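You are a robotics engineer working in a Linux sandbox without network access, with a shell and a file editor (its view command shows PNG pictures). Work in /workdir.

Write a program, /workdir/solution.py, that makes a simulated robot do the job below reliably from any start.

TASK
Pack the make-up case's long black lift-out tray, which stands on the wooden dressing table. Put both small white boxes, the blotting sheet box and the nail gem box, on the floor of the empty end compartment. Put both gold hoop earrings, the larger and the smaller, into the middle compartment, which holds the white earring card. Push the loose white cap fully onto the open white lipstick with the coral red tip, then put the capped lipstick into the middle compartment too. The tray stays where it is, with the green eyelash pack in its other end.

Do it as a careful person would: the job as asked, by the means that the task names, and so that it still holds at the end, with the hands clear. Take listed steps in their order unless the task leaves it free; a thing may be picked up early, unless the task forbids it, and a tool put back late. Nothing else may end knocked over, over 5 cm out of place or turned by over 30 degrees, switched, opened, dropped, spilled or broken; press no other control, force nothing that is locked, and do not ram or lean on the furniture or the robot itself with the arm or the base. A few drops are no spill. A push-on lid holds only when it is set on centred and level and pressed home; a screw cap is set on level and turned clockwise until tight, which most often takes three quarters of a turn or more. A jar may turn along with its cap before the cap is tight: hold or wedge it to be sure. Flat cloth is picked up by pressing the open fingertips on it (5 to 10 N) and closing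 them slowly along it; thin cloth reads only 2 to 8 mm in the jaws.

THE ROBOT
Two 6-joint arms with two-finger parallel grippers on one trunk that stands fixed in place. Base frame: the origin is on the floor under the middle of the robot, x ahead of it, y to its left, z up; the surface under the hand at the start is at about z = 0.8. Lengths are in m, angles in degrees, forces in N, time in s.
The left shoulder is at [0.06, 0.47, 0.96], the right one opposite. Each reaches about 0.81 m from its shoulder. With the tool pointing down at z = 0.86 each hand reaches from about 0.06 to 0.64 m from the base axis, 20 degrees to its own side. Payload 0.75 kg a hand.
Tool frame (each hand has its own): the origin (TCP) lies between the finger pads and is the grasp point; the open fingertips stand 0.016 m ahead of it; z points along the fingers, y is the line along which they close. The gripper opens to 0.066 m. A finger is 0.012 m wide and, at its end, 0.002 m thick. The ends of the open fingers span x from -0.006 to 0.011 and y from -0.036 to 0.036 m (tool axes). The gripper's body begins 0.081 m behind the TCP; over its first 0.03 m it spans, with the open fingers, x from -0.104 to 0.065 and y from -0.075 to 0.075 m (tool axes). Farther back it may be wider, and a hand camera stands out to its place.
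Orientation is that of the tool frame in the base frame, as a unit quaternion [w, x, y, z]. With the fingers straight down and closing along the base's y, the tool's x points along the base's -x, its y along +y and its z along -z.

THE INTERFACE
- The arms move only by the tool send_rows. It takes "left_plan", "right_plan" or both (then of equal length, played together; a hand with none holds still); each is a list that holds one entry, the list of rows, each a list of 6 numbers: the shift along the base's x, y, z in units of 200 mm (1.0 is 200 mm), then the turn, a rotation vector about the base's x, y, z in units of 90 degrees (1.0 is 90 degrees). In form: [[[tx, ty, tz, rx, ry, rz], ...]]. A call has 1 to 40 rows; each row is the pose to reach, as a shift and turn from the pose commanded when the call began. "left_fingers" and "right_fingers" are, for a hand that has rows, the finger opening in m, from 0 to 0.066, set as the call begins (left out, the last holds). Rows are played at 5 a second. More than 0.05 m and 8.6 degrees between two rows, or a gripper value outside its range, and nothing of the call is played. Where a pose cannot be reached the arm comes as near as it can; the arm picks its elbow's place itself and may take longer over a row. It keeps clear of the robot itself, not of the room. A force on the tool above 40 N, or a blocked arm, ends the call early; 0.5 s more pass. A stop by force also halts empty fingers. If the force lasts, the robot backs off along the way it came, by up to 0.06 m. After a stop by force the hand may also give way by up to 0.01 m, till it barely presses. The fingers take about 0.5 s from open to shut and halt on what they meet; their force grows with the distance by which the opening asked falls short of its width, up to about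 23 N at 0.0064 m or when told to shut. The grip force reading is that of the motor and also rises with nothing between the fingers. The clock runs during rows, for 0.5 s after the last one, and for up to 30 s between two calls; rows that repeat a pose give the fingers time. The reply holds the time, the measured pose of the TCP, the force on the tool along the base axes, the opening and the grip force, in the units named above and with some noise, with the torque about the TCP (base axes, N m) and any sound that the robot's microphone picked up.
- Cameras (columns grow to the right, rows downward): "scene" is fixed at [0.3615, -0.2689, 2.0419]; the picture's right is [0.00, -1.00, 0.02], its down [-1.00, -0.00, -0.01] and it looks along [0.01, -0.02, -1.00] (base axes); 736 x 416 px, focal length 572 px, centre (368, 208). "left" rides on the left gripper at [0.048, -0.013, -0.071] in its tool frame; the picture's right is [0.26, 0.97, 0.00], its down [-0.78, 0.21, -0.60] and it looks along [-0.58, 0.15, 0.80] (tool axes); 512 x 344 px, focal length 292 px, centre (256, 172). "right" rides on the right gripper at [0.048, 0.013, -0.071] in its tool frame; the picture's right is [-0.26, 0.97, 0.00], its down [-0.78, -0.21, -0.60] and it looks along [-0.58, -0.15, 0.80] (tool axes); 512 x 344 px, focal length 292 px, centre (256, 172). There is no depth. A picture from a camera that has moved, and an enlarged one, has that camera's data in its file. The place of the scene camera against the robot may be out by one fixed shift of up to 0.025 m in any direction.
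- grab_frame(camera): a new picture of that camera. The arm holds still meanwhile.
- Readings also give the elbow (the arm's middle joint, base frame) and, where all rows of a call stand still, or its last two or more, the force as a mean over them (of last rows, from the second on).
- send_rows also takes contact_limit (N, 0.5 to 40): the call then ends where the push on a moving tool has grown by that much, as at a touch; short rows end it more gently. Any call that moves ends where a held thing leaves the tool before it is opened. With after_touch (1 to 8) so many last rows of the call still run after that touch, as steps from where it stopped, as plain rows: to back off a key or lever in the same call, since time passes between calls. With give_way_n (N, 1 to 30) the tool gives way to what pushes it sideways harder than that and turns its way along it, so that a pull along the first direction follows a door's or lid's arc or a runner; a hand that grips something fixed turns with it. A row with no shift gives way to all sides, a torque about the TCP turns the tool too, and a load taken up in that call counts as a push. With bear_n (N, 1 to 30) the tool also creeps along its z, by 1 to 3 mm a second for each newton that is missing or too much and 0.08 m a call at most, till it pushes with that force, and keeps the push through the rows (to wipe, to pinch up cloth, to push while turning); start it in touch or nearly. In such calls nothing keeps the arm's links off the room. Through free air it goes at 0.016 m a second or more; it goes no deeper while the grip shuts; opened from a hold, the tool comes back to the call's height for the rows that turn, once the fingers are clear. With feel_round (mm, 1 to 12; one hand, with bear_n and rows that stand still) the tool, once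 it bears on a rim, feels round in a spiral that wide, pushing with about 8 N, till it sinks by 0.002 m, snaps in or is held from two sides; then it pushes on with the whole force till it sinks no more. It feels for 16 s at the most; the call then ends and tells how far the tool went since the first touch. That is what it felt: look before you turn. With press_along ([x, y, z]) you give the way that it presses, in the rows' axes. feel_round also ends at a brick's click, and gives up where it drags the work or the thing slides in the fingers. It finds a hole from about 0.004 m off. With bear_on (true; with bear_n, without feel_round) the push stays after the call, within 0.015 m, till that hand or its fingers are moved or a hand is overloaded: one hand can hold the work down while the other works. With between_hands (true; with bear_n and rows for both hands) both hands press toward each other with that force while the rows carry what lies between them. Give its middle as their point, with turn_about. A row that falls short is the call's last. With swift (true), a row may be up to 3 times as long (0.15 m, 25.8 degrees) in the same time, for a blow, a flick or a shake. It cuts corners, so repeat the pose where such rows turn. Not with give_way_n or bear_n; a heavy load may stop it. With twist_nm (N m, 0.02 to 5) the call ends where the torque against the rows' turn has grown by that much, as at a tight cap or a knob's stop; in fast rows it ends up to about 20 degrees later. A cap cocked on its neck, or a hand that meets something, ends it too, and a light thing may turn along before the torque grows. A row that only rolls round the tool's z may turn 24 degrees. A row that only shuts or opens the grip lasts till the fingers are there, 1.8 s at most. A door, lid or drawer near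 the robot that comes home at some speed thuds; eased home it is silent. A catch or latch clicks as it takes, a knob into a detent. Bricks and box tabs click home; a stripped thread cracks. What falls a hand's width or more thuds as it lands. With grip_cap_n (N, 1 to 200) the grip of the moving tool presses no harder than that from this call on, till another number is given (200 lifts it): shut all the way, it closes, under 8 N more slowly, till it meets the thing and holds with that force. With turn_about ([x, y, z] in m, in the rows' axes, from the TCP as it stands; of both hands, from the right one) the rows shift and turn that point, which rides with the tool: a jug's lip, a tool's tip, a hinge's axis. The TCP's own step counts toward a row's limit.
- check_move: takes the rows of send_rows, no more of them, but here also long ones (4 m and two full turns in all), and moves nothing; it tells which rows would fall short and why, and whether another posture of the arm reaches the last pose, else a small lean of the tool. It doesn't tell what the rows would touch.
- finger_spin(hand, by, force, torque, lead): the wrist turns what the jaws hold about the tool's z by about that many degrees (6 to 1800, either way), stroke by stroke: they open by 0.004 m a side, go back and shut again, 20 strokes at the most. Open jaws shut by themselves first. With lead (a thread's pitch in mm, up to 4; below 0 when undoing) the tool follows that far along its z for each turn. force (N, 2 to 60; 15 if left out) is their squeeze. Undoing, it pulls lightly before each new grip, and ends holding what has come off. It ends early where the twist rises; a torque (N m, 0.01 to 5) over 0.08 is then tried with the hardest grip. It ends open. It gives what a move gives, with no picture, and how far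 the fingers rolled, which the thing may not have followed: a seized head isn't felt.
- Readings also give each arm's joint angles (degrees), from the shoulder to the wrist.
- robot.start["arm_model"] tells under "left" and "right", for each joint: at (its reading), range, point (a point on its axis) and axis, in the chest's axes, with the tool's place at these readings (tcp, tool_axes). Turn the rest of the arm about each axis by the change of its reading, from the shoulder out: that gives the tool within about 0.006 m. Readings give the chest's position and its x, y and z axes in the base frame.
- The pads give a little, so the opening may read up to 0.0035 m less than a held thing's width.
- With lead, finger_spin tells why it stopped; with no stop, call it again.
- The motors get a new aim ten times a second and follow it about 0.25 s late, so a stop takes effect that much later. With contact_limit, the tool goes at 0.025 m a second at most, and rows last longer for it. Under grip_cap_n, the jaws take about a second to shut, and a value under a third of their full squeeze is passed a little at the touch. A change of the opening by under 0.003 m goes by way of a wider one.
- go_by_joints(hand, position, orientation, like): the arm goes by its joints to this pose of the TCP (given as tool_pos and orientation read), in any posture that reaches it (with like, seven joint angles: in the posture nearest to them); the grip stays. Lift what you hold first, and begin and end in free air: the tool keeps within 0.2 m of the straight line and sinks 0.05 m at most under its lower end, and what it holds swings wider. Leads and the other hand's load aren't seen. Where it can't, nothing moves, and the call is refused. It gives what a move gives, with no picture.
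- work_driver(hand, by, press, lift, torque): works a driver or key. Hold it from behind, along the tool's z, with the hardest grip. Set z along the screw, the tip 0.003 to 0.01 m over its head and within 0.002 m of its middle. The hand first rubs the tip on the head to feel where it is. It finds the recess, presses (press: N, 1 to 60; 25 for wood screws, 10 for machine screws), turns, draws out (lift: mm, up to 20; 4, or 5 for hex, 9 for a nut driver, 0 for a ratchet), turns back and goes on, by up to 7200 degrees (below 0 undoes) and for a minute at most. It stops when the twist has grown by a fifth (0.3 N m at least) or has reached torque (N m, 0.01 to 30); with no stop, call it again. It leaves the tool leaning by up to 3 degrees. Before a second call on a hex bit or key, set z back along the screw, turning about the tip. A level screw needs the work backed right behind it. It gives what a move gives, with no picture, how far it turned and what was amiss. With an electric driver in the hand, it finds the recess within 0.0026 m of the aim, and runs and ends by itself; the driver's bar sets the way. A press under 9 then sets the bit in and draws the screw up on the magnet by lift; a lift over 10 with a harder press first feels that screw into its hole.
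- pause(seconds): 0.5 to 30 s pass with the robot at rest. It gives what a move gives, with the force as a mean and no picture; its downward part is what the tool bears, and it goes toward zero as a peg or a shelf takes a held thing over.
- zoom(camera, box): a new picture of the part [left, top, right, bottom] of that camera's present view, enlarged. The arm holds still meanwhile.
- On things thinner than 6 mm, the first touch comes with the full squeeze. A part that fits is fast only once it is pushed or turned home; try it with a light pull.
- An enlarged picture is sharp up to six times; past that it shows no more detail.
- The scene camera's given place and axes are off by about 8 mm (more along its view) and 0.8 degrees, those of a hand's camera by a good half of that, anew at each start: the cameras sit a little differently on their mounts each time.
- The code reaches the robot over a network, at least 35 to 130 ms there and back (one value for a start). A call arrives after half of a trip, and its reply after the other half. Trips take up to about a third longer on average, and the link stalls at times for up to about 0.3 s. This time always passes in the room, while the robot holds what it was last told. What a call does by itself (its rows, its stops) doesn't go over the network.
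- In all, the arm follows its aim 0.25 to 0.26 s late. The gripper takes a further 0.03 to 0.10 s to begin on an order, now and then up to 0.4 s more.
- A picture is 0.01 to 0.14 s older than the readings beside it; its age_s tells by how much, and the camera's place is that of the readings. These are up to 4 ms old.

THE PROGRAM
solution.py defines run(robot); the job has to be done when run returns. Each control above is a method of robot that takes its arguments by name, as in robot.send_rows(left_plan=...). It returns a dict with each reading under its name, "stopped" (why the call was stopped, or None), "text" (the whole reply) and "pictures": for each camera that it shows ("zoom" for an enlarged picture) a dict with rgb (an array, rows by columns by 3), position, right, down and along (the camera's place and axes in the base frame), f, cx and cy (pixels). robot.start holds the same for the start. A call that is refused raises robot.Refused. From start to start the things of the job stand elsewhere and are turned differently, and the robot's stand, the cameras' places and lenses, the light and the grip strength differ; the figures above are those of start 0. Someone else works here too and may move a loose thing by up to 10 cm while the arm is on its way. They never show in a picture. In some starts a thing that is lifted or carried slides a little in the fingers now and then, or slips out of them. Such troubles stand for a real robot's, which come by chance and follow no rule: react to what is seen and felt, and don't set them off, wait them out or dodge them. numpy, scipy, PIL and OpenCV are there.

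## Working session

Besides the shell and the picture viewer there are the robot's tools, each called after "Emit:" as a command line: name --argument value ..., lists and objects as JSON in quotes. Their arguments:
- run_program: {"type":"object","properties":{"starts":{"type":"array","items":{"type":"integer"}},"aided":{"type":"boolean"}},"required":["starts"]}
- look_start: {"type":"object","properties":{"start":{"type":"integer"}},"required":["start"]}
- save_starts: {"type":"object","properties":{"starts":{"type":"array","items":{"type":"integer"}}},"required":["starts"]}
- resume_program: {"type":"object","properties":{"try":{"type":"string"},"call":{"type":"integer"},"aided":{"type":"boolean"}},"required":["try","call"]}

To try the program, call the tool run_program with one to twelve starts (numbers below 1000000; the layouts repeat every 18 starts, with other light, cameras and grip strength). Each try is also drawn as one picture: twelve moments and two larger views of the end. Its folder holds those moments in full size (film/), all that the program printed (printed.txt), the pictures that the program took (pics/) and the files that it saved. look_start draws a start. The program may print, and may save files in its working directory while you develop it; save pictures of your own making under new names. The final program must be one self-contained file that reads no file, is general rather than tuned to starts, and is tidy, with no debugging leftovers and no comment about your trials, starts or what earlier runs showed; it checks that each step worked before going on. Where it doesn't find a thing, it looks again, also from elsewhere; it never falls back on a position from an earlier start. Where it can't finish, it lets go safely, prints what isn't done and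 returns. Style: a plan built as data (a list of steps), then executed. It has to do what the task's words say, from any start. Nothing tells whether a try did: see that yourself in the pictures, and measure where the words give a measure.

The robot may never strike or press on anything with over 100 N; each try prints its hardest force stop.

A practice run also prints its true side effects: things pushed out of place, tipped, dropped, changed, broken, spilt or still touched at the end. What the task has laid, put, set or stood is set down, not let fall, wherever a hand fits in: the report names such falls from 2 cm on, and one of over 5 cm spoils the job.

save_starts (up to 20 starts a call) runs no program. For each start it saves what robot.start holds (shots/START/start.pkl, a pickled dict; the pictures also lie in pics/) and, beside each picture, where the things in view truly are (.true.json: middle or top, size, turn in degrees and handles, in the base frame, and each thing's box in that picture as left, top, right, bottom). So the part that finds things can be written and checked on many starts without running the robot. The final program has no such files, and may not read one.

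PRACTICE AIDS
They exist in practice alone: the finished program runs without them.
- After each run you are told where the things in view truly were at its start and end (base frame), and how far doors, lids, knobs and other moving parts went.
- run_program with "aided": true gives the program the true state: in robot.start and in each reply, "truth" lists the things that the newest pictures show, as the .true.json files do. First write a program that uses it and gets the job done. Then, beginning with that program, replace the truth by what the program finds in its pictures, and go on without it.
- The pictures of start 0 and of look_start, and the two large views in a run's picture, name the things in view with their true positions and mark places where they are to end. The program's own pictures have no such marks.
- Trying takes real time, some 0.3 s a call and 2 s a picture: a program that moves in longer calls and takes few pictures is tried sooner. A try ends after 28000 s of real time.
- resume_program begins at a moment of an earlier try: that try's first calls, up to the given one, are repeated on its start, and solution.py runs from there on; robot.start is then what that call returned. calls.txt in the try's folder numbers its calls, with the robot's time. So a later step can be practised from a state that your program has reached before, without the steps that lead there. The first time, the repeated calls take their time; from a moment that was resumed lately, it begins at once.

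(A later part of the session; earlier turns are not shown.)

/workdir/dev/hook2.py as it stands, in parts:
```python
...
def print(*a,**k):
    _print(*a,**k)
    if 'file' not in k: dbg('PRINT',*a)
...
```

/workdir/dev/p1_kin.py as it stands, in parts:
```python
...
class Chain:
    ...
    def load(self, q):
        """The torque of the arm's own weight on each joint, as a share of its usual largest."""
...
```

```bash
cd /workdir/runs; grep -B14 -A3 "STOP" 034_start22/debug.txt | cut -c1-200; grep -B10 -A1 "TROUBLE in pick" 034_start32/debug.txt | cut -c1-200;  grep -B3 "TROUBLE in pick" 034_start30/debug.txt 034_start26/debug.txt | cut -c1-200
```

```text
[74 135]     lower [-0.5 -1.1  3.4] [-0.3 -0.   0.4] z 800.4 F [3.4, 0.8, 9.7]
[75 136]     fingers 0 -> 0.0035 28.1 z 800.5
[76 138]   hold first hoop 0.0035 err [ 3.   2.1 -1.8] tyaw -171 yaw -0 ttilt 1 tilt 1 vs 0
[76 138]   way [array([210.,  30.,  95.]), array([-59.5,  58. ,  95. ]), array([-59.5,  58. ,  51. ])]
[80 149]     settle [ 0.1 -1.8  1.7] [ 0.1 -0.1  0.1] z 861.2 F [17.7, 31.0, 1.0]
[81 151]     lower [1.  0.6 0.6] [-0.  -0.1 -0.1] z 852.1 F [-10.8, -18.2, 1.8]
[81 151]   hold first hoop 0.0033 err [-9.6 -0.3 -1.7] tyaw 33 yaw -157 ttilt 3 tilt 3 vs 0
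[81 151] let_go right
[81 151]    RING before in tray [-64.2  64.2  54. ] tilt 3 tips [-88.2  55.6  52.1] open 0.0033 inhand [ 6.2 -2.8  0.6]
[82 152]     fingers 0.014 -> 0.0143 0.1 z 851.7
[82 152]    RING fingers (0.014,) in tray [-63.2  64.1  53. ] tilt 4 tips [-88.5  55.8  51.7] open 0.0143 inhand [ 5.4 -1.6  1. ]
[84 157]     fingers 0.066 -> 0.0658 0.0 z 943.5
[84 157]   choose first hoop ('right', 'lean -15', array([58.58, 59.18, 43.77, -5.73, 63.04, 22.07]))
[84 157] pick_up first hoop 
[85 159] STOP stopped in row 4 (right hand): the force on the tool passed its limit at 40 N (the readings are from after the stop); the commanded pose is now the measured one
[85 159] TROUBLE in pick_up stopped in row 4 (right hand): the force on the tool passed its limit at 40 N (the readings are from after the stop); the commanded pose is now the measured one
[85 159] PRINT While trying to put the first hoop into the middle compartment: stopped in row 4 (right hand): the force on the tool passed its limit at 40 N (the readings are from after the stop); the
[85 159] recover
[75 138]    RING before in tray [-59.4  54.5  53. ] tilt 2 tips [-79.2  37.   50.2] open 0.004 inhand [ 3.6  1.8 -1. ]
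[76 140]     fingers 0.014 -> 0.0139 0.0 z 850.1
[76 140]    RING fingers (0.014,) in tray [-59.4  54.5  52. ] tilt 3 tips [-79.2  36.9  50.1] open 0.0139 inhand [ 3.3  1.7 -0.2]
[78 144]     fingers 0.066 -> 0.066 0.0 z 944.8
[78 144]   choose first hoop ('left', 'lean -10', array([-51.5 ,  55.36,  50.31,  -6.82,  66.66,  41.17]))
[78 144] pick_up first hoop 
[80 150]   obs left first hoop OK 1.05/0.79 moved [-3.9  0.8 -0. ] at [421.3  11.5 851. ] err [-4.7 -3.5 -0.3] tyaw 70 yaw 45 ttilt 3 lean 0
[81 152]     fingers 0.016 -> 0.0158 0.0 z 936.4
[83 154]   obs left first hoop OK 1.02/0.81 moved [0.1 0.2 0.1] at [421.   11.5 851. ] err [-5.  -3.5 -0.3] tyaw 70 yaw 45 ttilt 3 lean 0
[88 160]     lower [ 0.2 -0.4  8.1] [-0.3 -0.1  0.1] z 848.3 F [-2.7, 2.6, 6.9]
[88 160] TROUBLE in pick_up the fingers met something on the way down to the first hoop
[88 160] PRINT While trying to put the first hoop into the middle compartment: the fingers met something on the way down to the first hoop.
034_start30/debug.txt-[71 140]   obs right first hoop OK 0.92/1.00 moved [0.5 0.8 0. ] at [ 649.4 -335.3  800. ] err [ 4.4  9.7 -1.3] tyaw -28 yaw -0 ttilt 0 lean 0
034_start30/debug.txt-[72 141]     fingers 0.022 -> 0.0223 0.0 z 895.6
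034_start30/debug.txt-[74 143]   obs right first hoop NO 0.10/0.77 moved [-0.  0.  0.] at [ 649.4 -335.3  800. ] err [-4.6 66.7 -1.3] tyaw -26 yaw -0 ttilt 0 lean 0
034_start30/debug.txt:[74 143] TROUBLE in pick_up the first hoop isn't seen where it was
--
034_start26/debug.txt-[128 220]   obs right second hoop OK 0.92/1.00 moved [0.1 0.  0. ] at [ 397.3 -458.9  800. ] err [-2.7 -4.9 -1.3] tyaw -104 yaw 0 ttilt 0 lean 0
034_start26/debug.txt-[129 222]     fingers 0.022 -> 0.0216 0.0 z 895.7
034_start26/debug.txt-[131 224]   obs right second hoop NO 0.00/0.77 moved [-0. -0.  0.] at [ 397.3 -458.9  800. ] err [-55.7 -57.9  -1.3] tyaw -104 yaw 0 ttilt 0 lean 0
034_start26/debug.txt:[131 224] TROUBLE in pick_up the second hoop isn't seen where it was
```

```bash
cd /workdir/runs; grep -E "obs .* (tray|earring)|fingers (left|right)" 034_start101/debug.txt | cut -c1-150; python - <<'E'
import pickle
L=pickle.load(open('/workdir/runs/034_start22/log.pkl','rb'))
for i in range(77,88):
    n,k,r=L[i]; print(i,n,r.get('right_joint angles'),r.get('right_contact_force'),r.get('right_tool_pos'))
E
```

```text
[9 8]   obs scene tray OK 0.98/1.00 moved [ 3.1 -0.4  8.1] at [379.1 -26.1 800. ] err [-5.9  8.9 -0.8] tyaw -102 yaw -101 ttilt 0 lean 0
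[11 16]   obs left earring card OK 1.00/1.00 moved [ 0.  0. -2.] at [418.3 -40.  803. ] err [6.3 1.  0.5] tyaw -88 yaw 93 ttilt 0 lean 0
[14 24]   obs left earring card OK 0.99/0.85 moved [-4.5  7.3 -0.2] at [409.1 -37.  803. ] err [-2.9  4.   0.5] tyaw -88 yaw 92 ttilt 0 lean 0
[16 25]   obs left earring card OK 1.00/0.92 moved [ 0.4 -1.  -0.7] at [411.3 -36.8 803. ] err [-0.7  4.2  0.5] tyaw -88 yaw 92 ttilt 0 lean 0
[18 28]   obs left earring card OK 1.00/0.90 moved [ 0.1  0.4 -0.1] at [411.4 -36.5 803. ] err [-0.6  4.5  0.5] tyaw -88 yaw 92 ttilt 0 lean 0
[20 30]   obs left earring card OK 1.00/0.89 moved [-0.   0.1 -0.1] at [412.  -36.2 803. ] err [0.  4.8 0.5] tyaw -88 yaw 93 ttilt 0 lean 0
[22 31]   obs left earring card OK 1.00/0.87 moved [ 0.1 -0.3 -0.2] at [412.3 -36.5 803. ] err [0.3 4.5 0.5] tyaw -88 yaw 92 ttilt 0 lean 0
[24 34]   obs left earring card OK 0.95/0.83 moved [-0.1  0.1  0. ] at [412.5 -36.5 803. ] err [0.5 4.5 0.5] tyaw -88 yaw 92 ttilt 0 lean 0
[26 36]   obs left earring card OK 1.00/0.87 moved [ 0.3  0.1 -0.2] at [419.1 -33.4 803. ] err [7.1 7.6 0.5] tyaw -88 yaw 93 ttilt 0 lean 0
[26 36]   fingers left True 0.97 [ 0.9  1.1 -8.3]
[26 36]   obs left tray OK 0.82/0.51 moved [22.  12.6  0. ] at [387.9 -49.4 800. ] err [  2.9 -14.4  -0.8] tyaw -102 yaw -101 ttilt 0 lean 0
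[26 36]   obs left tray OK 0.93/0.36 moved [-1.1 -0.2  0. ] at [387.5 -48.7 800. ] err [  2.5 -13.7  -0.8] tyaw -102 yaw -101 ttilt 0 lean 0
[26 36]   obs left tray NO 0.40/0.22 moved [0. 0. 0.] at [387.5 -48.7 800. ] err [  2.5 -13.7  -0.8] tyaw -102 yaw -101 ttilt 0 lean 0
[26 36]   obs left tray OK 0.78/0.70 moved [-2.8  0.1 -0. ] at [387.  -46.6 800. ] err [  2.  -11.6  -0.8] tyaw -102 yaw -101 ttilt 0 lean 0
[26 36]   obs left tray OK 0.77/0.76 moved [-0.7 -0.   0. ] at [386.8 -46.1 800. ] err [  1.8 -11.1  -0.8] tyaw -102 yaw -101 ttilt 0 lean 0
[26 36]   obs left tray OK 0.88/0.51 moved [0. 0. 0.] at [386.8 -46.2 800. ] err [  1.8 -11.2  -0.8] tyaw -102 yaw -101 ttilt 0 lean 0
[26 36]   obs left tray NO 0.09/0.30 moved [-0. -0.  0.] at [386.8 -46.2 800. ] err [  1.8 -11.2  -0.8] tyaw -102 yaw -101 ttilt 0 lean 0
[26 36]   obs left tray NO 0.31/0.32 moved [0. 0. 0.] at [386.8 -46.2 800. ] err [  1.8 -11.2  -0.8] tyaw -102 yaw -101 ttilt 0 lean 0
[29 46]   obs right earring card OK 1.00/1.00 moved [  6.4   2.7 -14.5] at [418.3 -33.6 803. ] err [6.3 7.4 0.5] tyaw -88 yaw 93 ttilt 0 lean 0
[31 49]   obs right earring card OK 0.96/0.99 moved [8.7 8.  1.9] at [413.8 -37.2 803. ] err [1.8 3.8 0.5] tyaw -88 yaw 93 ttilt 0 lean 0
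[33 52]   obs right earring card OK 1.00/1.00 moved [-7.6  2.  -1.5] at [411.1 -39.8 803. ] err [-0.9  1.2  0.5] tyaw -88 yaw 93 ttilt 0 lean 0
[35 56]   obs right earring card OK 0.99/1.00 moved [0.7 0.5 0.3] at [410.8 -40.  803. ] err [-1.2  1.   0.5] tyaw -88 yaw 93 ttilt 0 lean 0
[37 58]   obs right earring card OK 1.00/1.00 moved [-0.4 -0.1 -0.1] at [409.3 -40.5 803. ] err [-2.7  0.5  0.5] tyaw -88 yaw 92 ttilt 0 lean 0
[39 60]   obs right earring card OK 1.00/1.00 moved [-0.2 -0.2 -0.3] at [408.9 -40.8 803. ] err [-3.1  0.2  0.5] tyaw -88 yaw 92 ttilt 0 lean 0
[41 62]   obs right earring card OK 1.00/1.00 moved [-0.1  0.  -0.1] at [408.9 -40.9 803. ] err [-3.1  0.1  0.5] tyaw -88 yaw 92 ttilt 0 lean 0
[43 64]   obs right earring card OK 1.00/0.99 moved [ 0.1 -0.1 -0. ] at [408.9 -40.9 803. ] err [-3.1  0.1  0.5] tyaw -88 yaw 92 ttilt 0 lean 0
[43 64]   fingers right True 0.95 [  3.6   3.1 -19.5]
[43 64]   obs right tray OK 0.98/0.70 moved [-4.1 -0.2 -0. ] at [379.4 -49.1 800. ] err [ -5.6 -14.1  -0.8] tyaw -102 yaw -102 ttilt 0 lean 0
[43 64]   obs right tray OK 1.00/0.47 moved [-1.1  0.3 -0. ] at [379.4 -47.9 800. ] err [ -5.6 -12.9  -0.8] tyaw -102 yaw -102 ttilt 0 lean 0
[43 64]   obs right tray NO 0.94/0.32 moved [ 0. -0.  0.] at [379.4 -47.9 800. ] err [ -5.6 -12.9  -0.8] tyaw -102 yaw -102 ttilt 0 lean 0
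[43 64]   obs right tray NO 1.00/0.32 moved [-0.  0.  0.] at [379.4 -47.9 800. ] err [ -5.6 -12.9  -0.8] tyaw -102 yaw -102 ttilt 0 lean 0
[43 64]   obs right tray OK 1.00/0.46 moved [-1.7  0.  -0. ] at [380.  -46.3 800. ] err [ -5.  -11.3  -0.8] tyaw -102 yaw -102 ttilt 0 lean 0
[43 64]   obs right tray OK 0.99/0.42 moved [-0.5 -0.   0. ] at [380.2 -45.8 800. ] err [ -4.8 -10.8  -0.8] tyaw -102 yaw -102 ttilt 0 lean 0
[43 64]   obs right tray OK 1.00/0.41 moved [-0.9  0.1  0.1] at [380.3 -45.1 800. ] err [ -4.7 -10.1  -0.8] tyaw -102 yaw -102 ttilt 0 lean 0
[43 64]   obs right tray OK 1.00/0.45 moved [-0.7  0.1  0.1] at [380.3 -44.7 800. ] err [-4.7 -9.7 -0.8] tyaw -102 yaw -102 ttilt 0 lean 0
77 send_rows [21.4, 2.3, 0.0, 113.9, -3.8, 57.3, -114.9] [16.2, 5.0, 0.7] [0.4026, -0.3478, 0.9265]
78 send_rows [35.0, 8.5, 0.0, 110.0, -3.1, 46.7, -165.0] [-11.7, -8.2, -0.1] [0.4072, -0.2365, 0.9123]
79 send_rows [59.3, 49.7, 0.0, 41.6, -8.6, 76.2, -142.1] [-17.1, -29.6, -5.7] [0.3963, 0.0403, 0.9088]
80 send_rows [59.1, 48.6, 0.0, 50.0, -8.9, 68.7, -141.1] [17.7, 31.0, 1.0] [0.3955, 0.0347, 0.876]
81 send_rows [59.2, 49.9, 0.0, 49.4, -9.1, 68.2, -140.7] [-10.8, -18.2, 1.8] [0.3964, 0.0371, 0.8669]
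82 send_rows [59.2, 49.9, 0.0, 49.5, -9.1, 68.0, -140.7] [-0.1, 0.4, -1.5] [0.3965, 0.0374, 0.8665]
83 send_rows [59.2, 49.6, 0.0, 32.1, -8.2, 85.4, -143.9] [-18.6, -30.5, -8.0] [0.3958, 0.0377, 0.9595]
84 send_rows [59.2, 49.7, 0.0, 32.2, -8.2, 85.4, -143.9] [12.5, 20.5, 6.9] [0.3955, 0.0375, 0.9583]
85 send_rows [60.3, 48.4, 0.0, 34.4, -8.1, 84.1, -131.1] [-16.0, -27.6, -8.8] [0.3852, 0.0428, 0.9605]
86 send_rows [83.5, -15.8, 0.0, 110.1, 0.7, 85.2, 24.1] [2.3, 14.4, 4.6] [0.0886, -0.1952, 1.0424]
87 send_rows [83.6, -15.8, 0.0, 110.3, 0.7, 85.3, 24.1] [2.6, 11.5, 2.8] [0.0884, -0.1958, 1.0419]
```

```bash
cd /workdir/dev; ls; wc -l p*.py; cat p5_job.py
```

```text
base0.py
build.sh
cal0.py
cal1.py
ed.py
fake.py
fric0.py
fric1.py
fric2.py
gather.py
hook.py
hook0.py
hook2.py
mkfall.py
mkset.py
off.py
p1_kin.py
p2_arm.py
p3_see.py
p4_world.py
p5_job.py
sh.py
sim.py
t_101.py
t_101b.py
t_101c.py
t_cal2.py
t_cal3.py
t_cal4.py
t_cal5.py
t_cp.py
t_cp2.py
t_desc.py
t_dim.py
t_f3.py
t_fall.py
t_fing.py
t_fing2.py
t_held.py
t_k.py
t_look.py
t_mov.py
t_plan0.py
t_plan1.py
t_reach.py
t_reg.py
t_ring.py
t_scene.py
t_see0.py
t_show.py
t_sl.py
t_sl2.py
t_slip.py
t_st.py
t_w1.py
truth.py
v.py
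x_cap.py
x_deep.py
x_drop.py
x_hoop.py
x_inj.py
  290 p1_kin.py
  288 p2_arm.py
  368 p3_see.py
  410 p4_world.py
  524 p5_job.py
 1880 total


# ----------------------------------------------------------------------------- handling

@dataclass
class Grasp:
    """How a thing is taken: the hand's poses on it, and the turns that leave it the same.

    The openings are those to come down over it, to hold it and to let it go. The hand looks
    a last time from its hover above the grip, and aims deeper than the grip to touch the table.
    """
    grips: np.ndarray
    spins: np.ndarray
    opening: float
    width: float
    release: float
    hover: float
    deeper: float = 0.0
    squeeze: float = FULL_SQUEEZE

    @property
    def ajar(self):
        return (self.width + self.release) / 2


TILTS = np.arange(-50, 51, 5) * DEG
FROM_ABOVE = DOWN @ turn(1, TILTS[np.abs(TILTS) < 36 * DEG])
ON_THE_TIPS = DOWN @ turn(1, TILTS) @ shift(0.005 * np.clip(TILTS / (20 * DEG), -1, 1))
AT_THE_WIRE = shift(y=[HOOP_RADIUS, -HOOP_RADIUS])
HOOP_DEPTH = 0.011
GRASPS = {
    BOX_SHAPE: Grasp(shift(z=0.009) @ FROM_ABOVE, turn(2, [0, np.pi]), OPEN, BOX[1], 0.054, 0.04,
                     squeeze=CARTON_SQUEEZE),
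    HOOP_SHAPE: Grasp(products(AT_THE_WIRE, ON_THE_TIPS), YAWS, 0.022, 0.0, 0.014, 0.03,
                      deeper=0.004),
    CAP_SHAPE: Grasp(shift(z=0.024) @ FROM_ABOVE, YAWS, 0.045, 2 * CAP_RADIUS, 0.045, 0.04),
    CAPPED_SHAPE: Grasp(shift(z=0.036) @ FROM_ABOVE, YAWS, 0.045, 2 * CAP_RADIUS, 0.04, 0.055),
}
DEEP_HOOP_GRASP = replace(GRASPS[HOOP_SHAPE], opening=0.016, hover=0.04, deeper=0.0,
                          grips=products(AT_THE_WIRE, FROM_ABOVE @ shift(z=HOOP_DEPTH)))
LIFT = 0.095
SLIDES = np.diag([0.003, 0.0004, 0.003, 1 * DEG, 5 * DEG, 1 * DEG])


class Hands(Workplace):
    """Picking things up and setting them down. Goals are poses relative to a thing, their site."""

    def __init__(self, robot):
        super().__init__(robot)
        self.origin, self.tried = None, []

    def holder(self, thing):
        return next((arm for arm in self.arms if arm.held is thing), None)

    def expect(self, thing, arm, least=0.5):
        """Make sure that a thing is where it was, and learn its place better."""
        middle = thing.place() + [0, 0, thing.shape.size[2] / 2]
        if not thing.observe(self.look(arm, middle if thing.shape.size[0] < 0.03 else None), least):
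            raise Trouble(f"the {thing.name} isn't seen where it was")

    def twin_gaps(self, thing, hands):
        return nearest(place_of(hands), [transform(twin.pose(), twin.shape.vertices)
                                         for twin in self.twins(thing)])

    def qualms(self, thing, hands):
        """What speaks against each grip: it lies low, was tried before or may catch more."""
        places = place_of(hands)
        qualms = (places[:, 2].max() - places[:, 2]) / 0.02
        for hand in self.tried:
            qualms += 2 * (norm(difference(hand, hands) / np.repeat([0.015, 25 * DEG], 3)) < 1)
        card_edge = transform(self.card.pose(), rectangle(CARD, 0, 12))
        for gaps in (self.twin_gaps(thing, hands), nearest(places, [card_edge])):
            qualms += (np.maximum(0.017 - gaps, 0) / 0.005) ** 2
        return qualms

    def choose(self, thing, site, goals, penalties=0.0, grasp=None):
        """The best arm, grasp, spin and grip for bringing a thing to one of the goals, or None."""
        grasp, blocks = grasp or GRASPS[thing.shape], self.obstacles(thing, site)
        takes = products(shift(z=grasp.deeper) @ thing.pose(), grasp.spins, grasp.grips)
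        leaves = products(site.pose(), goals, grasp.grips)
        qualms, costs = self.qualms(thing, takes), []
        for arm in self.ready_arms:
            taking = strain(arm.chain, takes, grasp.opening, blocks, LIFT) + qualms
            leaving = strain(arm.chain, leaves, grasp.ajar, blocks, LIFT).reshape(len(goals), -1)
            costs.append(taking.reshape(len(grasp.spins), -1) + (leaving.T + penalties).min(1))
        if np.isinf(np.min(costs)):
            return None
        which, spin, grip = np.unravel_index(np.argmin(costs), np.shape(costs))
        return self.ready_arms[which], grasp, grasp.spins[spin], grasp.grips[grip]

    def pick_up(self, thing, choice):
        """Take a thing as chosen and lift it above the others. Gives the arm."""
        if choice is None:
            raise Trouble(f"no hand can take the {thing.name} to its place")
        arm, grasp, spin, grip = choice

        def at(height):
            return shift(z=height) @ thing.pose() @ spin @ grip

        self.travel(arm, at(LIFT))
        thing.observe(self.look(arm))
        self.tried.append(at(0))
        leeway = 2 * self.twin_gaps(thing, at(0)[None])[0] - 0.008
        arm.set_fingers(min(grasp.opening, max(grasp.width + 0.011, leeway)))
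        arm.slide(at(grasp.hover))
        self.expect(thing, arm)
        if arm.lower(at(-grasp.deeper)) > 0.005 + grasp.deeper:
            raise Trouble(f"the fingers met something on the way down to the {thing.name}")
        arm.set_fingers(0, grasp.squeeze)
        self.origin = arm.pose()
        miss = untwist(inverse(arm.pose()) @ at(0)) * [1, 0, 1, 0, 1, 0]
        arm.held, arm.hold = thing, twist(miss) @ inverse(grip)
        if abs(arm.opening - grasp.width) > 0.005:
            self.let_go(arm)
            raise Trouble(f"the fingers missed the {thing.name}")
        arm.rise(LIFT)
        self.check_hold(arm)
        return arm

    def holds(self, arm):
        return arm.opening > max(GRASPS[arm.held.shape].width - 0.007, 0.001)

    def check_hold(self, arm):
        """Make sure that the hand still has its thing."""
        if not self.holds(arm):
            raise Trouble(f"the {arm.held.name} isn't in the hand")

    def see_held(self, arm):
        """The likeliest pose of the hand, were its thing still where it was in the fingers."""
        picture = self.hand_picture(arm, shot(self.robot, arm.side), past_load=False)
        shape = arm.held.shape.held_at(arm.hold)
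        guesses = np.r_[np.zeros((1, 6)), 1.5 * picture.random.standard_normal((40, 6))]
        fits = [picture.fit(shape, arm.pose(), SLIDES, guess) for guess in guesses]
        return max(fits, key=lambda fit: fit.quality - 0.01 * fit.surprise**2)

    def note_slide(self, arm):
        """Learn how a thing has slid in the fingers."""
        self.check_hold(arm)
        sighting = self.see_held(arm)
        if sighting.quality < 0.45:
            raise Trouble(f"the {arm.held.name} isn't in the hand as it was")
        arm.hold = inverse(arm.pose()) @ sighting.pose @ arm.hold

    def best_goal(self, arm, site, goals, penalties=0.0):
        """The goal that suits the hand best, as it holds its thing now."""
        hands, blocks = site.pose() @ goals @ inverse(arm.hold), self.obstacles(arm.held, site)
        costs = penalties + strain(arm.chain, hands, GRASPS[arm.held.shape].ajar, blocks, LIFT)
        if np.isinf(costs.min()):
            raise Trouble(f"the hand can't bring the {arm.held.name} to its place")
        return goals[np.argmin(costs + 0.15 * np.abs(arm.chain.joints(hands) - arm.q).max(1))]

    def put_in_tray(self, thing, goals, penalties=0.0):
        """Bring a thing to the best of these goals in the tray."""
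        if not (arm := self.holder(thing)):
            arm = self.pick_up(thing, self.choose(thing, self.tray, goals, penalties))
        goal = self.best_goal(arm, self.tray, goals, penalties)

        def at(height):
            return shift(z=height) @ self.tray.pose() @ goal @ inverse(arm.hold)

        self.travel(arm, at(LIFT))
        self.check_hold(arm)
        arm.slide(at(TRAY_HEIGHT + 0.008))
        arm.settle(at(TRAY_HEIGHT + 0.008), 0.0015)
        height_left = arm.lower(at(-0.001))
        self.check_hold(arm)
        if height_left > 0.016:
            raise Trouble(f"the {thing.name} met something on the way into the tray")
        thing.fallen = False
        self.let_go(arm)
        self.tray.loosen(0.0005)

    def let_go(self, arm):
        """Open the fingers, note where their thing was left, and draw the hand up."""
        thing = arm.held
        arm.set_fingers(GRASPS[thing.shape].release)
        self.note_loss(arm)
        arm.rise(LIFT)
        arm.set_fingers(OPEN)

    def note_loss(self, arm):
        pose = arm.pose() @ arm.hold
        arm.held.assume(upright(pose, self.ground(place_of(pose))), 0.004)
        arm.held = None

    def recover(self):
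        """Put back what a hand holds, and bring both hands up and open."""
        for arm in self.arms:
            if arm.held and not self.holds(arm):
                arm.held.fallen = True
                self.note_loss(arm)
            height = TABLE + LIFT - (arm.pose() @ arm.hold if arm.held else arm.pose())[2, 3]
            if height > 0.01:
                arm.rise(height)
            if arm.held:
                self.travel(arm, shift(z=LIFT) @ self.origin)
                arm.slide(shift(z=0.07) @ self.origin)
                arm.lower(self.origin)
                self.let_go(arm)
            elif arm.opening < OPEN - 0.004:
                arm.set_fingers(OPEN)

    def withdraw(self):
        """Set down what is still held, wherever that is, and take the arms away."""
        for arm in self.arms:
            with suppress(Trouble):
                if arm.held:
                    arm.lower(shift(z=TABLE - (arm.pose() @ arm.hold)[2, 3]) @ arm.pose())
            with suppress(Trouble):
                if arm.held:
                    self.let_go(arm)
                self.park(arm)


# ----------------------------------------------------------------------------- the job

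BOTH_WAYS = turn(2, [0, np.pi])
PRESSES = (12, 20, 28)    # N
REST = 0.058              # from the tray's long axis to the middle of a hoop that rests on the rim
RIM = TRAY_HEIGHT - 0.001


class Job(Hands):
    """The steps of the job, and what has to be seen after each."""

    def get_ready(self):
        """Find the tray, calibrate the arms that reach into it, and note where the things stand."""
        self.find_tray()
        hands = products(self.tray.pose() @ shift([END, MIDDLE], 0, 0.02), YAWS, FROM_ABOVE)
        costs = {arm: strain(arm.chain, hands, 0.0, self.furniture(), LIFT).min()
                 for arm in self.arms}
        for arm in 2 * sorted(self.arms, key=costs.get):
            if costs[arm] < 4 and not arm.calibrated:
                with suppress(Trouble):
                    self.calibrate(arm)
        if not self.ready_arms:
            raise Trouble("no arm could be calibrated")
        for thing in self.things.values():
            with suppress(Trouble):
                self.search(thing)

    def in_tray(self, thing):
        """A thing's pose relative to the tray."""
        return inverse(self.tray.pose()) @ thing.pose()

    def back_side(self):
        return np.sign(self.tray.pose()[0, 1])

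    def lies_in(self, thing, compartment):
        if not thing.known or thing.fallen or self.holder(thing):
            return False
        corners = transform(self.in_tray(thing), thing.shape.vertices)[:, :2] - [compartment, 0]
        return bool(np.all(np.abs(corners) < COMPARTMENT / 2 + 0.006))

    def askew(self, box):
        """The angle between a box's long side and the tray's."""
        return np.arcsin(abs(self.in_tray(box)[1, 0]))

    def measure(self, compartment):
        """Learn the tray's place afresh from straight above a compartment."""
        self.tray.loosen(0.003)
        shun = []
        for _ in range(4):
            arm = self.go_and_see(self.ready_arms, *self.top_views(compartment, [0.17]), shun)
            shun.append(arm.q)
            if self.tray.observe(self.look(arm), 0.45):
                return
        raise Trouble("the tray isn't seen where it was")

    def put_box(self, box, across):
        """Put a box lengthwise into the end compartment, by way of the middle one if need be."""
        goals = shift(END, across, FLOOR_LEVEL) @ BOTH_WAYS
        if self.choose(box, self.tray, goals) is None and not self.lies_in(box, MIDDLE):
            goals = products(shift(*grid([-0.006, 0.006], [-0.01, 0.01], [FLOOR_LEVEL])), BOTH_WAYS)
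        self.put_in_tray(box, goals)

    def put_first_box(self, box):
        self.measure(END)
        self.put_box(box, self.back_side() * 0.012)

    def first_box_is_in(self, box):
        return self.both_boxes_are_in() or self.lies_in(box, END) and self.askew(box) < 25 * DEG

    def push_box_aside(self, box):
        """Push a box against the nearer side of the tray with the shut fingers."""
        if not self.first_box_is_in(box):
            raise Trouble(f"the {box.name} no longer lies in the end compartment")
        self.measure(END)
        along, across = place_of(self.in_tray(box))[:2]
        side, height = np.sign(across), 0.008
        reach = BOX[1] / 2 + FINGER_END + FINGER_TAPER * (BOX[2] - height)
        start = across - side * (reach + 0.007 + 0.02 * self.askew(box))
        end = side * (COMPARTMENT[1] / 2 - BOX[1] / 2 - reach)
        hands = products(shift(along, start, FLOOR_LEVEL + height), BOTH_WAYS, FROM_ABOVE)
        blocks = self.obstacles(box)
        costs = np.array([strain(arm.chain, self.tray.pose() @ hands, 0.0, blocks, LIFT)
                          for arm in self.ready_arms])
        if np.isinf(costs.min()):
            raise Trouble(f"the fingers don't fit behind the {box.name}")
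        which, best = np.unravel_index(costs.argmin(), costs.shape)
        arm = self.ready_arms[which]

        def at(way, height=0.0):
            return self.tray.pose() @ shift(0, way, height) @ hands[best]

        self.travel(arm, at(0, LIFT))
        arm.set_fingers(0)
        arm.slide(at(0, TRAY_HEIGHT))
        self.expect(box, arm, 0.4)
        if arm.lower(at(0)) > 0.006:
            raise Trouble(f"the fingers met something behind the {box.name}")
        arm.slide(at(end - start), 0.1)
        arm.slide(at(end - start - side * 0.006), 0.3)
        box.assume(self.tray.pose() @ shift(along, end + side * reach, FLOOR_LEVEL), 0.004)
        self.tray.loosen(0.001)
        arm.rise(LIFT)
        arm.set_fingers(OPEN)

    def box_is_aside(self, box):
        gap = (COMPARTMENT[1] - BOX[1]) / 2 - abs(self.in_tray(box)[1, 3])
        aside = self.lies_in(box, END) and gap < 0.003 and self.askew(box) < 6 * DEG
        return aside or self.both_boxes_are_in()

    def put_second_box(self, box):
        """Put it where one finger is as far from the first box as the other is from the rim."""
        across = self.in_tray(self.things["first box"])[1, 3]
        inner = abs(across) - BOX[1] / 2 - FINGER_TAPER * BOX[2]
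        outer = -COMPARTMENT[1] / 2 + FINGER_TAPER * (TRAY_HEIGHT - FLOOR_LEVEL)
        self.put_box(box, np.sign(across) * (inner + outer) / 2)

    def both_boxes_are_in(self, _=None):
        return all(self.lies_in(self.things[name], END) for name in ("first box", "second box"))

    def card_side(self):
        return np.sign(self.in_tray(self.card)[1, 3])

    def hoops_in_tray(self):
        return [place_of(self.in_tray(thing))[:2] for thing in self.things.values()
                if thing.shape is HOOP_SHAPE and self.lies_in(thing, MIDDLE)]

    def way_to_rest(self, arm, rests):
        """Three poses of a hand that bring its hoop to one of the rests.

        As far as the case leaves room, the way leads behind the tray and not over it.
        """
        tray, blocks = self.tray.pose(), self.obstacles(arm.held)
        start = np.clip((inverse(tray) @ arm.pose() @ arm.hold)[0, 3], -0.21, 0.21)
        alongs, each = rests[:, 0, 3], np.arange(len(rests))
        costs, ways = 50 * np.abs(alongs - start), []
        for along, outs, height in [(start, np.linspace(-REST, 0.032, 7), LIFT),
                                    (alongs, np.linspace(0, 0.032, 3), LIFT),
                                    (alongs, np.zeros(1), RIM)]:
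            detours = shift(along - alongs, self.back_side() * outs[:, None], height - RIM)
            hands = tray @ detours @ rests @ inverse(arm.hold)
            strains = [strain(arm.chain, row, GRASPS[HOOP_SHAPE].ajar, blocks) - 70 * out
                       for row, out in zip(hands, outs)]
            ways.append(hands[np.argmin(strains, 0), each])
            costs += np.min(strains, 0)
        if np.isinf(costs.min()):
            raise Trouble(f"the hand can't bring the {arm.held.name} to the tray")
        best = np.argmin(costs + 0.4 * np.abs(arm.chain.joints(ways[-1]) - arm.q).max(1))
        return [hands[best] for hands in ways]

    def rest_on_rim(self, hoop):
        """Lay a hoop where a divider meets the tray's back wall, so that it can be taken deeply.

        On the table only the fingers' very ends get at its wire, and lose it at the least slide.
        """
        dividers = np.array([-1, 1]) * COMPARTMENT_PITCH / 2
        rests = products(shift(dividers, self.back_side() * REST, RIM), YAWS)
        arm = self.pick_up(hoop, self.choose(hoop, self.tray, rests))
        *above, rest = self.way_to_rest(arm, rests)
        for pose in above:
            self.travel(arm, pose)
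        arm.slide(shift(z=0.008) @ rest)
        arm.settle(shift(z=0.008) @ rest, 0.002)
        arm.lower(rest)
        self.check_hold(arm)
        self.let_go(arm)
        hoop.assume(upright(hoop.pose(), TABLE + RIM), 0.005)

    def put_hoop(self, hoop):
        """Lay it on the card's side of the middle compartment, not quite on the other hoop."""
        places = shift(*grid([-0.012, 0.012], [-0.024, 0, 0.024], [FLOOR_LEVEL + 0.003]))
        goals = products(shift(z=HOOP_DEPTH), places, YAWS)
        penalties = 1 - self.card_side() * goals[:, 1, 3] / 0.024
        for other in self.hoops_in_tray():
            penalties += 5 * (norm(goals[:, :2, 3] - other) < 0.018)
        self.rest_on_rim(hoop)
        self.pick_up(hoop, self.choose(hoop, self.tray, goals, penalties, DEEP_HOOP_GRASP))
        self.put_in_tray(hoop, goals, penalties)

    def is_in_the_middle(self, thing):
        return self.lies_in(thing, MIDDLE)

    def put_cap_on(self, lipstick):
        """Lower the cap over the lipstick, press it home and see that both come up as one."""
        cap, seats = self.things["cap"], shift(z=BASE_HEIGHT) @ YAWS
        self.search(cap)
        arm = self.pick_up(cap, self.choose(cap, lipstick, seats))
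        seat = self.best_goal(arm, lipstick, seats)

        def at(height):
            return shift(z=height - BASE_HEIGHT) @ lipstick.pose() @ seat @ inverse(arm.hold)

        def lipstick_stands_there():
            poses = products(shift(*circle(0.034, 0, 16).T), at(LIFT + np.array([0.002, 0.015])))
            points, shun = transform(lipstick.pose(), lipstick.shape.vertices[len(BASE):]), []
            for _ in range(2):
                shun.append(self.go_and_see([arm], poses, points, shun).q)
                if lipstick.observe(self.look(arm, lipstick.place() + [0, 0, 0.04]), 0.5):
                    return True
            return False

        def cap_goes_down():
            if not lipstick_stands_there():
                raise Trouble("the lipstick isn't seen where it was")
            self.note_slide(arm)
            arm.slide(at(LIFT), 0.3)
            arm.lower(at(BULLET_TOP + 0.008))
            self.note_slide(arm)
            arm.settle(at(BULLET_TOP + 0.008), 0.0007)
            arm.sounds = ""
            if (height_left := arm.lower(at(BASE_HEIGHT - 0.001))) > 0.008:
                arm.rise(LIFT - BASE_HEIGHT - height_left)
                lipstick.loosen(0.003)
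            return height_left <= 0.008

        if not any(cap_goes_down() for _ in range(3)):
            raise Trouble("the cap doesn't go down over the lipstick")
        for force in PRESSES:
            arm.press(force)
            if "snap" in arm.sounds:
                break
        else:
            raise Trouble("the cap doesn't snap on")
        arm.rise(LIFT - BASE_HEIGHT)
        if lipstick_stands_there():
            raise Trouble("the cap doesn't hold on the lipstick")
        self.origin = at(BASE_HEIGHT)
        cap.anchor, lipstick.shape = None, CAPPED_SHAPE
        arm.held, arm.hold = lipstick, arm.hold @ shift(z=-BASE_HEIGHT)

    def is_capped(self, lipstick):
        return lipstick.shape is CAPPED_SHAPE

    def put_lipstick(self, lipstick):
        """Stand it on the bare floor of the middle compartment, clear of the card and the hoops."""
        places = shift(*grid([-0.024, 0, 0.024], [-0.038, -0.028, 0.028, 0.038], [FLOOR_LEVEL]))
        goals = products(places, YAWS)
        gaps = [self.card.block().distance(place_of(self.tray.pose() @ goals))]
        for hoop in self.hoops_in_tray():
            gaps.append(np.abs(norm(goals[:, :2, 3] - hoop) - HOOP_RADIUS))
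        self.put_in_tray(lipstick, goals, (np.maximum(0.026 - np.min(gaps, 0), 0) / 0.005) ** 2)


@dataclass(eq=False)
class Step:
    """A step is done when its thing is found by eye and passes the check."""
    text: str
    thing: str
    action: callable
    check: callable


PLAN = [
    Step("put the first box into the end compartment", "first box",
         Job.put_first_box, Job.first_box_is_in),
    Step("push the first box aside", "first box", Job.push_box_aside, Job.box_is_aside),
    Step("put the second box into the end compartment", "second box",
         Job.put_second_box, Job.both_boxes_are_in),
    Step("put the first hoop into the middle compartment", "first hoop",
         Job.put_hoop, Job.is_in_the_middle),
    Step("put the second hoop into the middle compartment", "second hoop",
         Job.put_hoop, Job.is_in_the_middle),
    Step("push the cap onto the lipstick", "lipstick", Job.put_cap_on, Job.is_capped),
    Step("put the capped lipstick into the middle compartment", "lipstick",
         Job.put_lipstick, Job.is_in_the_middle),
]
TRIES = 4
ROUNDS = 14


def carry_out(job, step):
    """Look and act in turn till a step is seen to be done. Tells whether it had to act."""
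    thing = job.things[step.thing]
    for tries in range(TRIES + 1):
        if not job.holder(thing):
            job.search(thing)
        if step.check(job, thing):
            return tries > 0
        if tries < TRIES:
            step.action(job, thing)
    raise Trouble("it isn't seen to be done")


def execute(job, plan):
    """Go through the plan till a whole round finds nothing to do. Gives the steps that are left."""
    troubles = Counter()
    for _ in range(ROUNDS):
        left, acted = list(plan), False
        try:
            job.recover()
            while left:
                acted |= carry_out(job, left[0])
                left.pop(0)
        except Trouble as trouble:
            print(f"While trying to {left[0].text}: {trouble}.")
            troubles[left[0]] += 1
        if not (left or acted) or left and troubles[left[0]] > TRIES:
            break
    return left


def run(robot):
    job, left = Job(robot), PLAN
    try:
        job.get_ready()
        left = execute(job, PLAN)
        job.recover()
    except Trouble as trouble:
        print(f"Stopped: {trouble}.")
    job.withdraw()
    print("Not done: " + "; ".join(step.text for step in left) if left else "The tray is packed.")
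```

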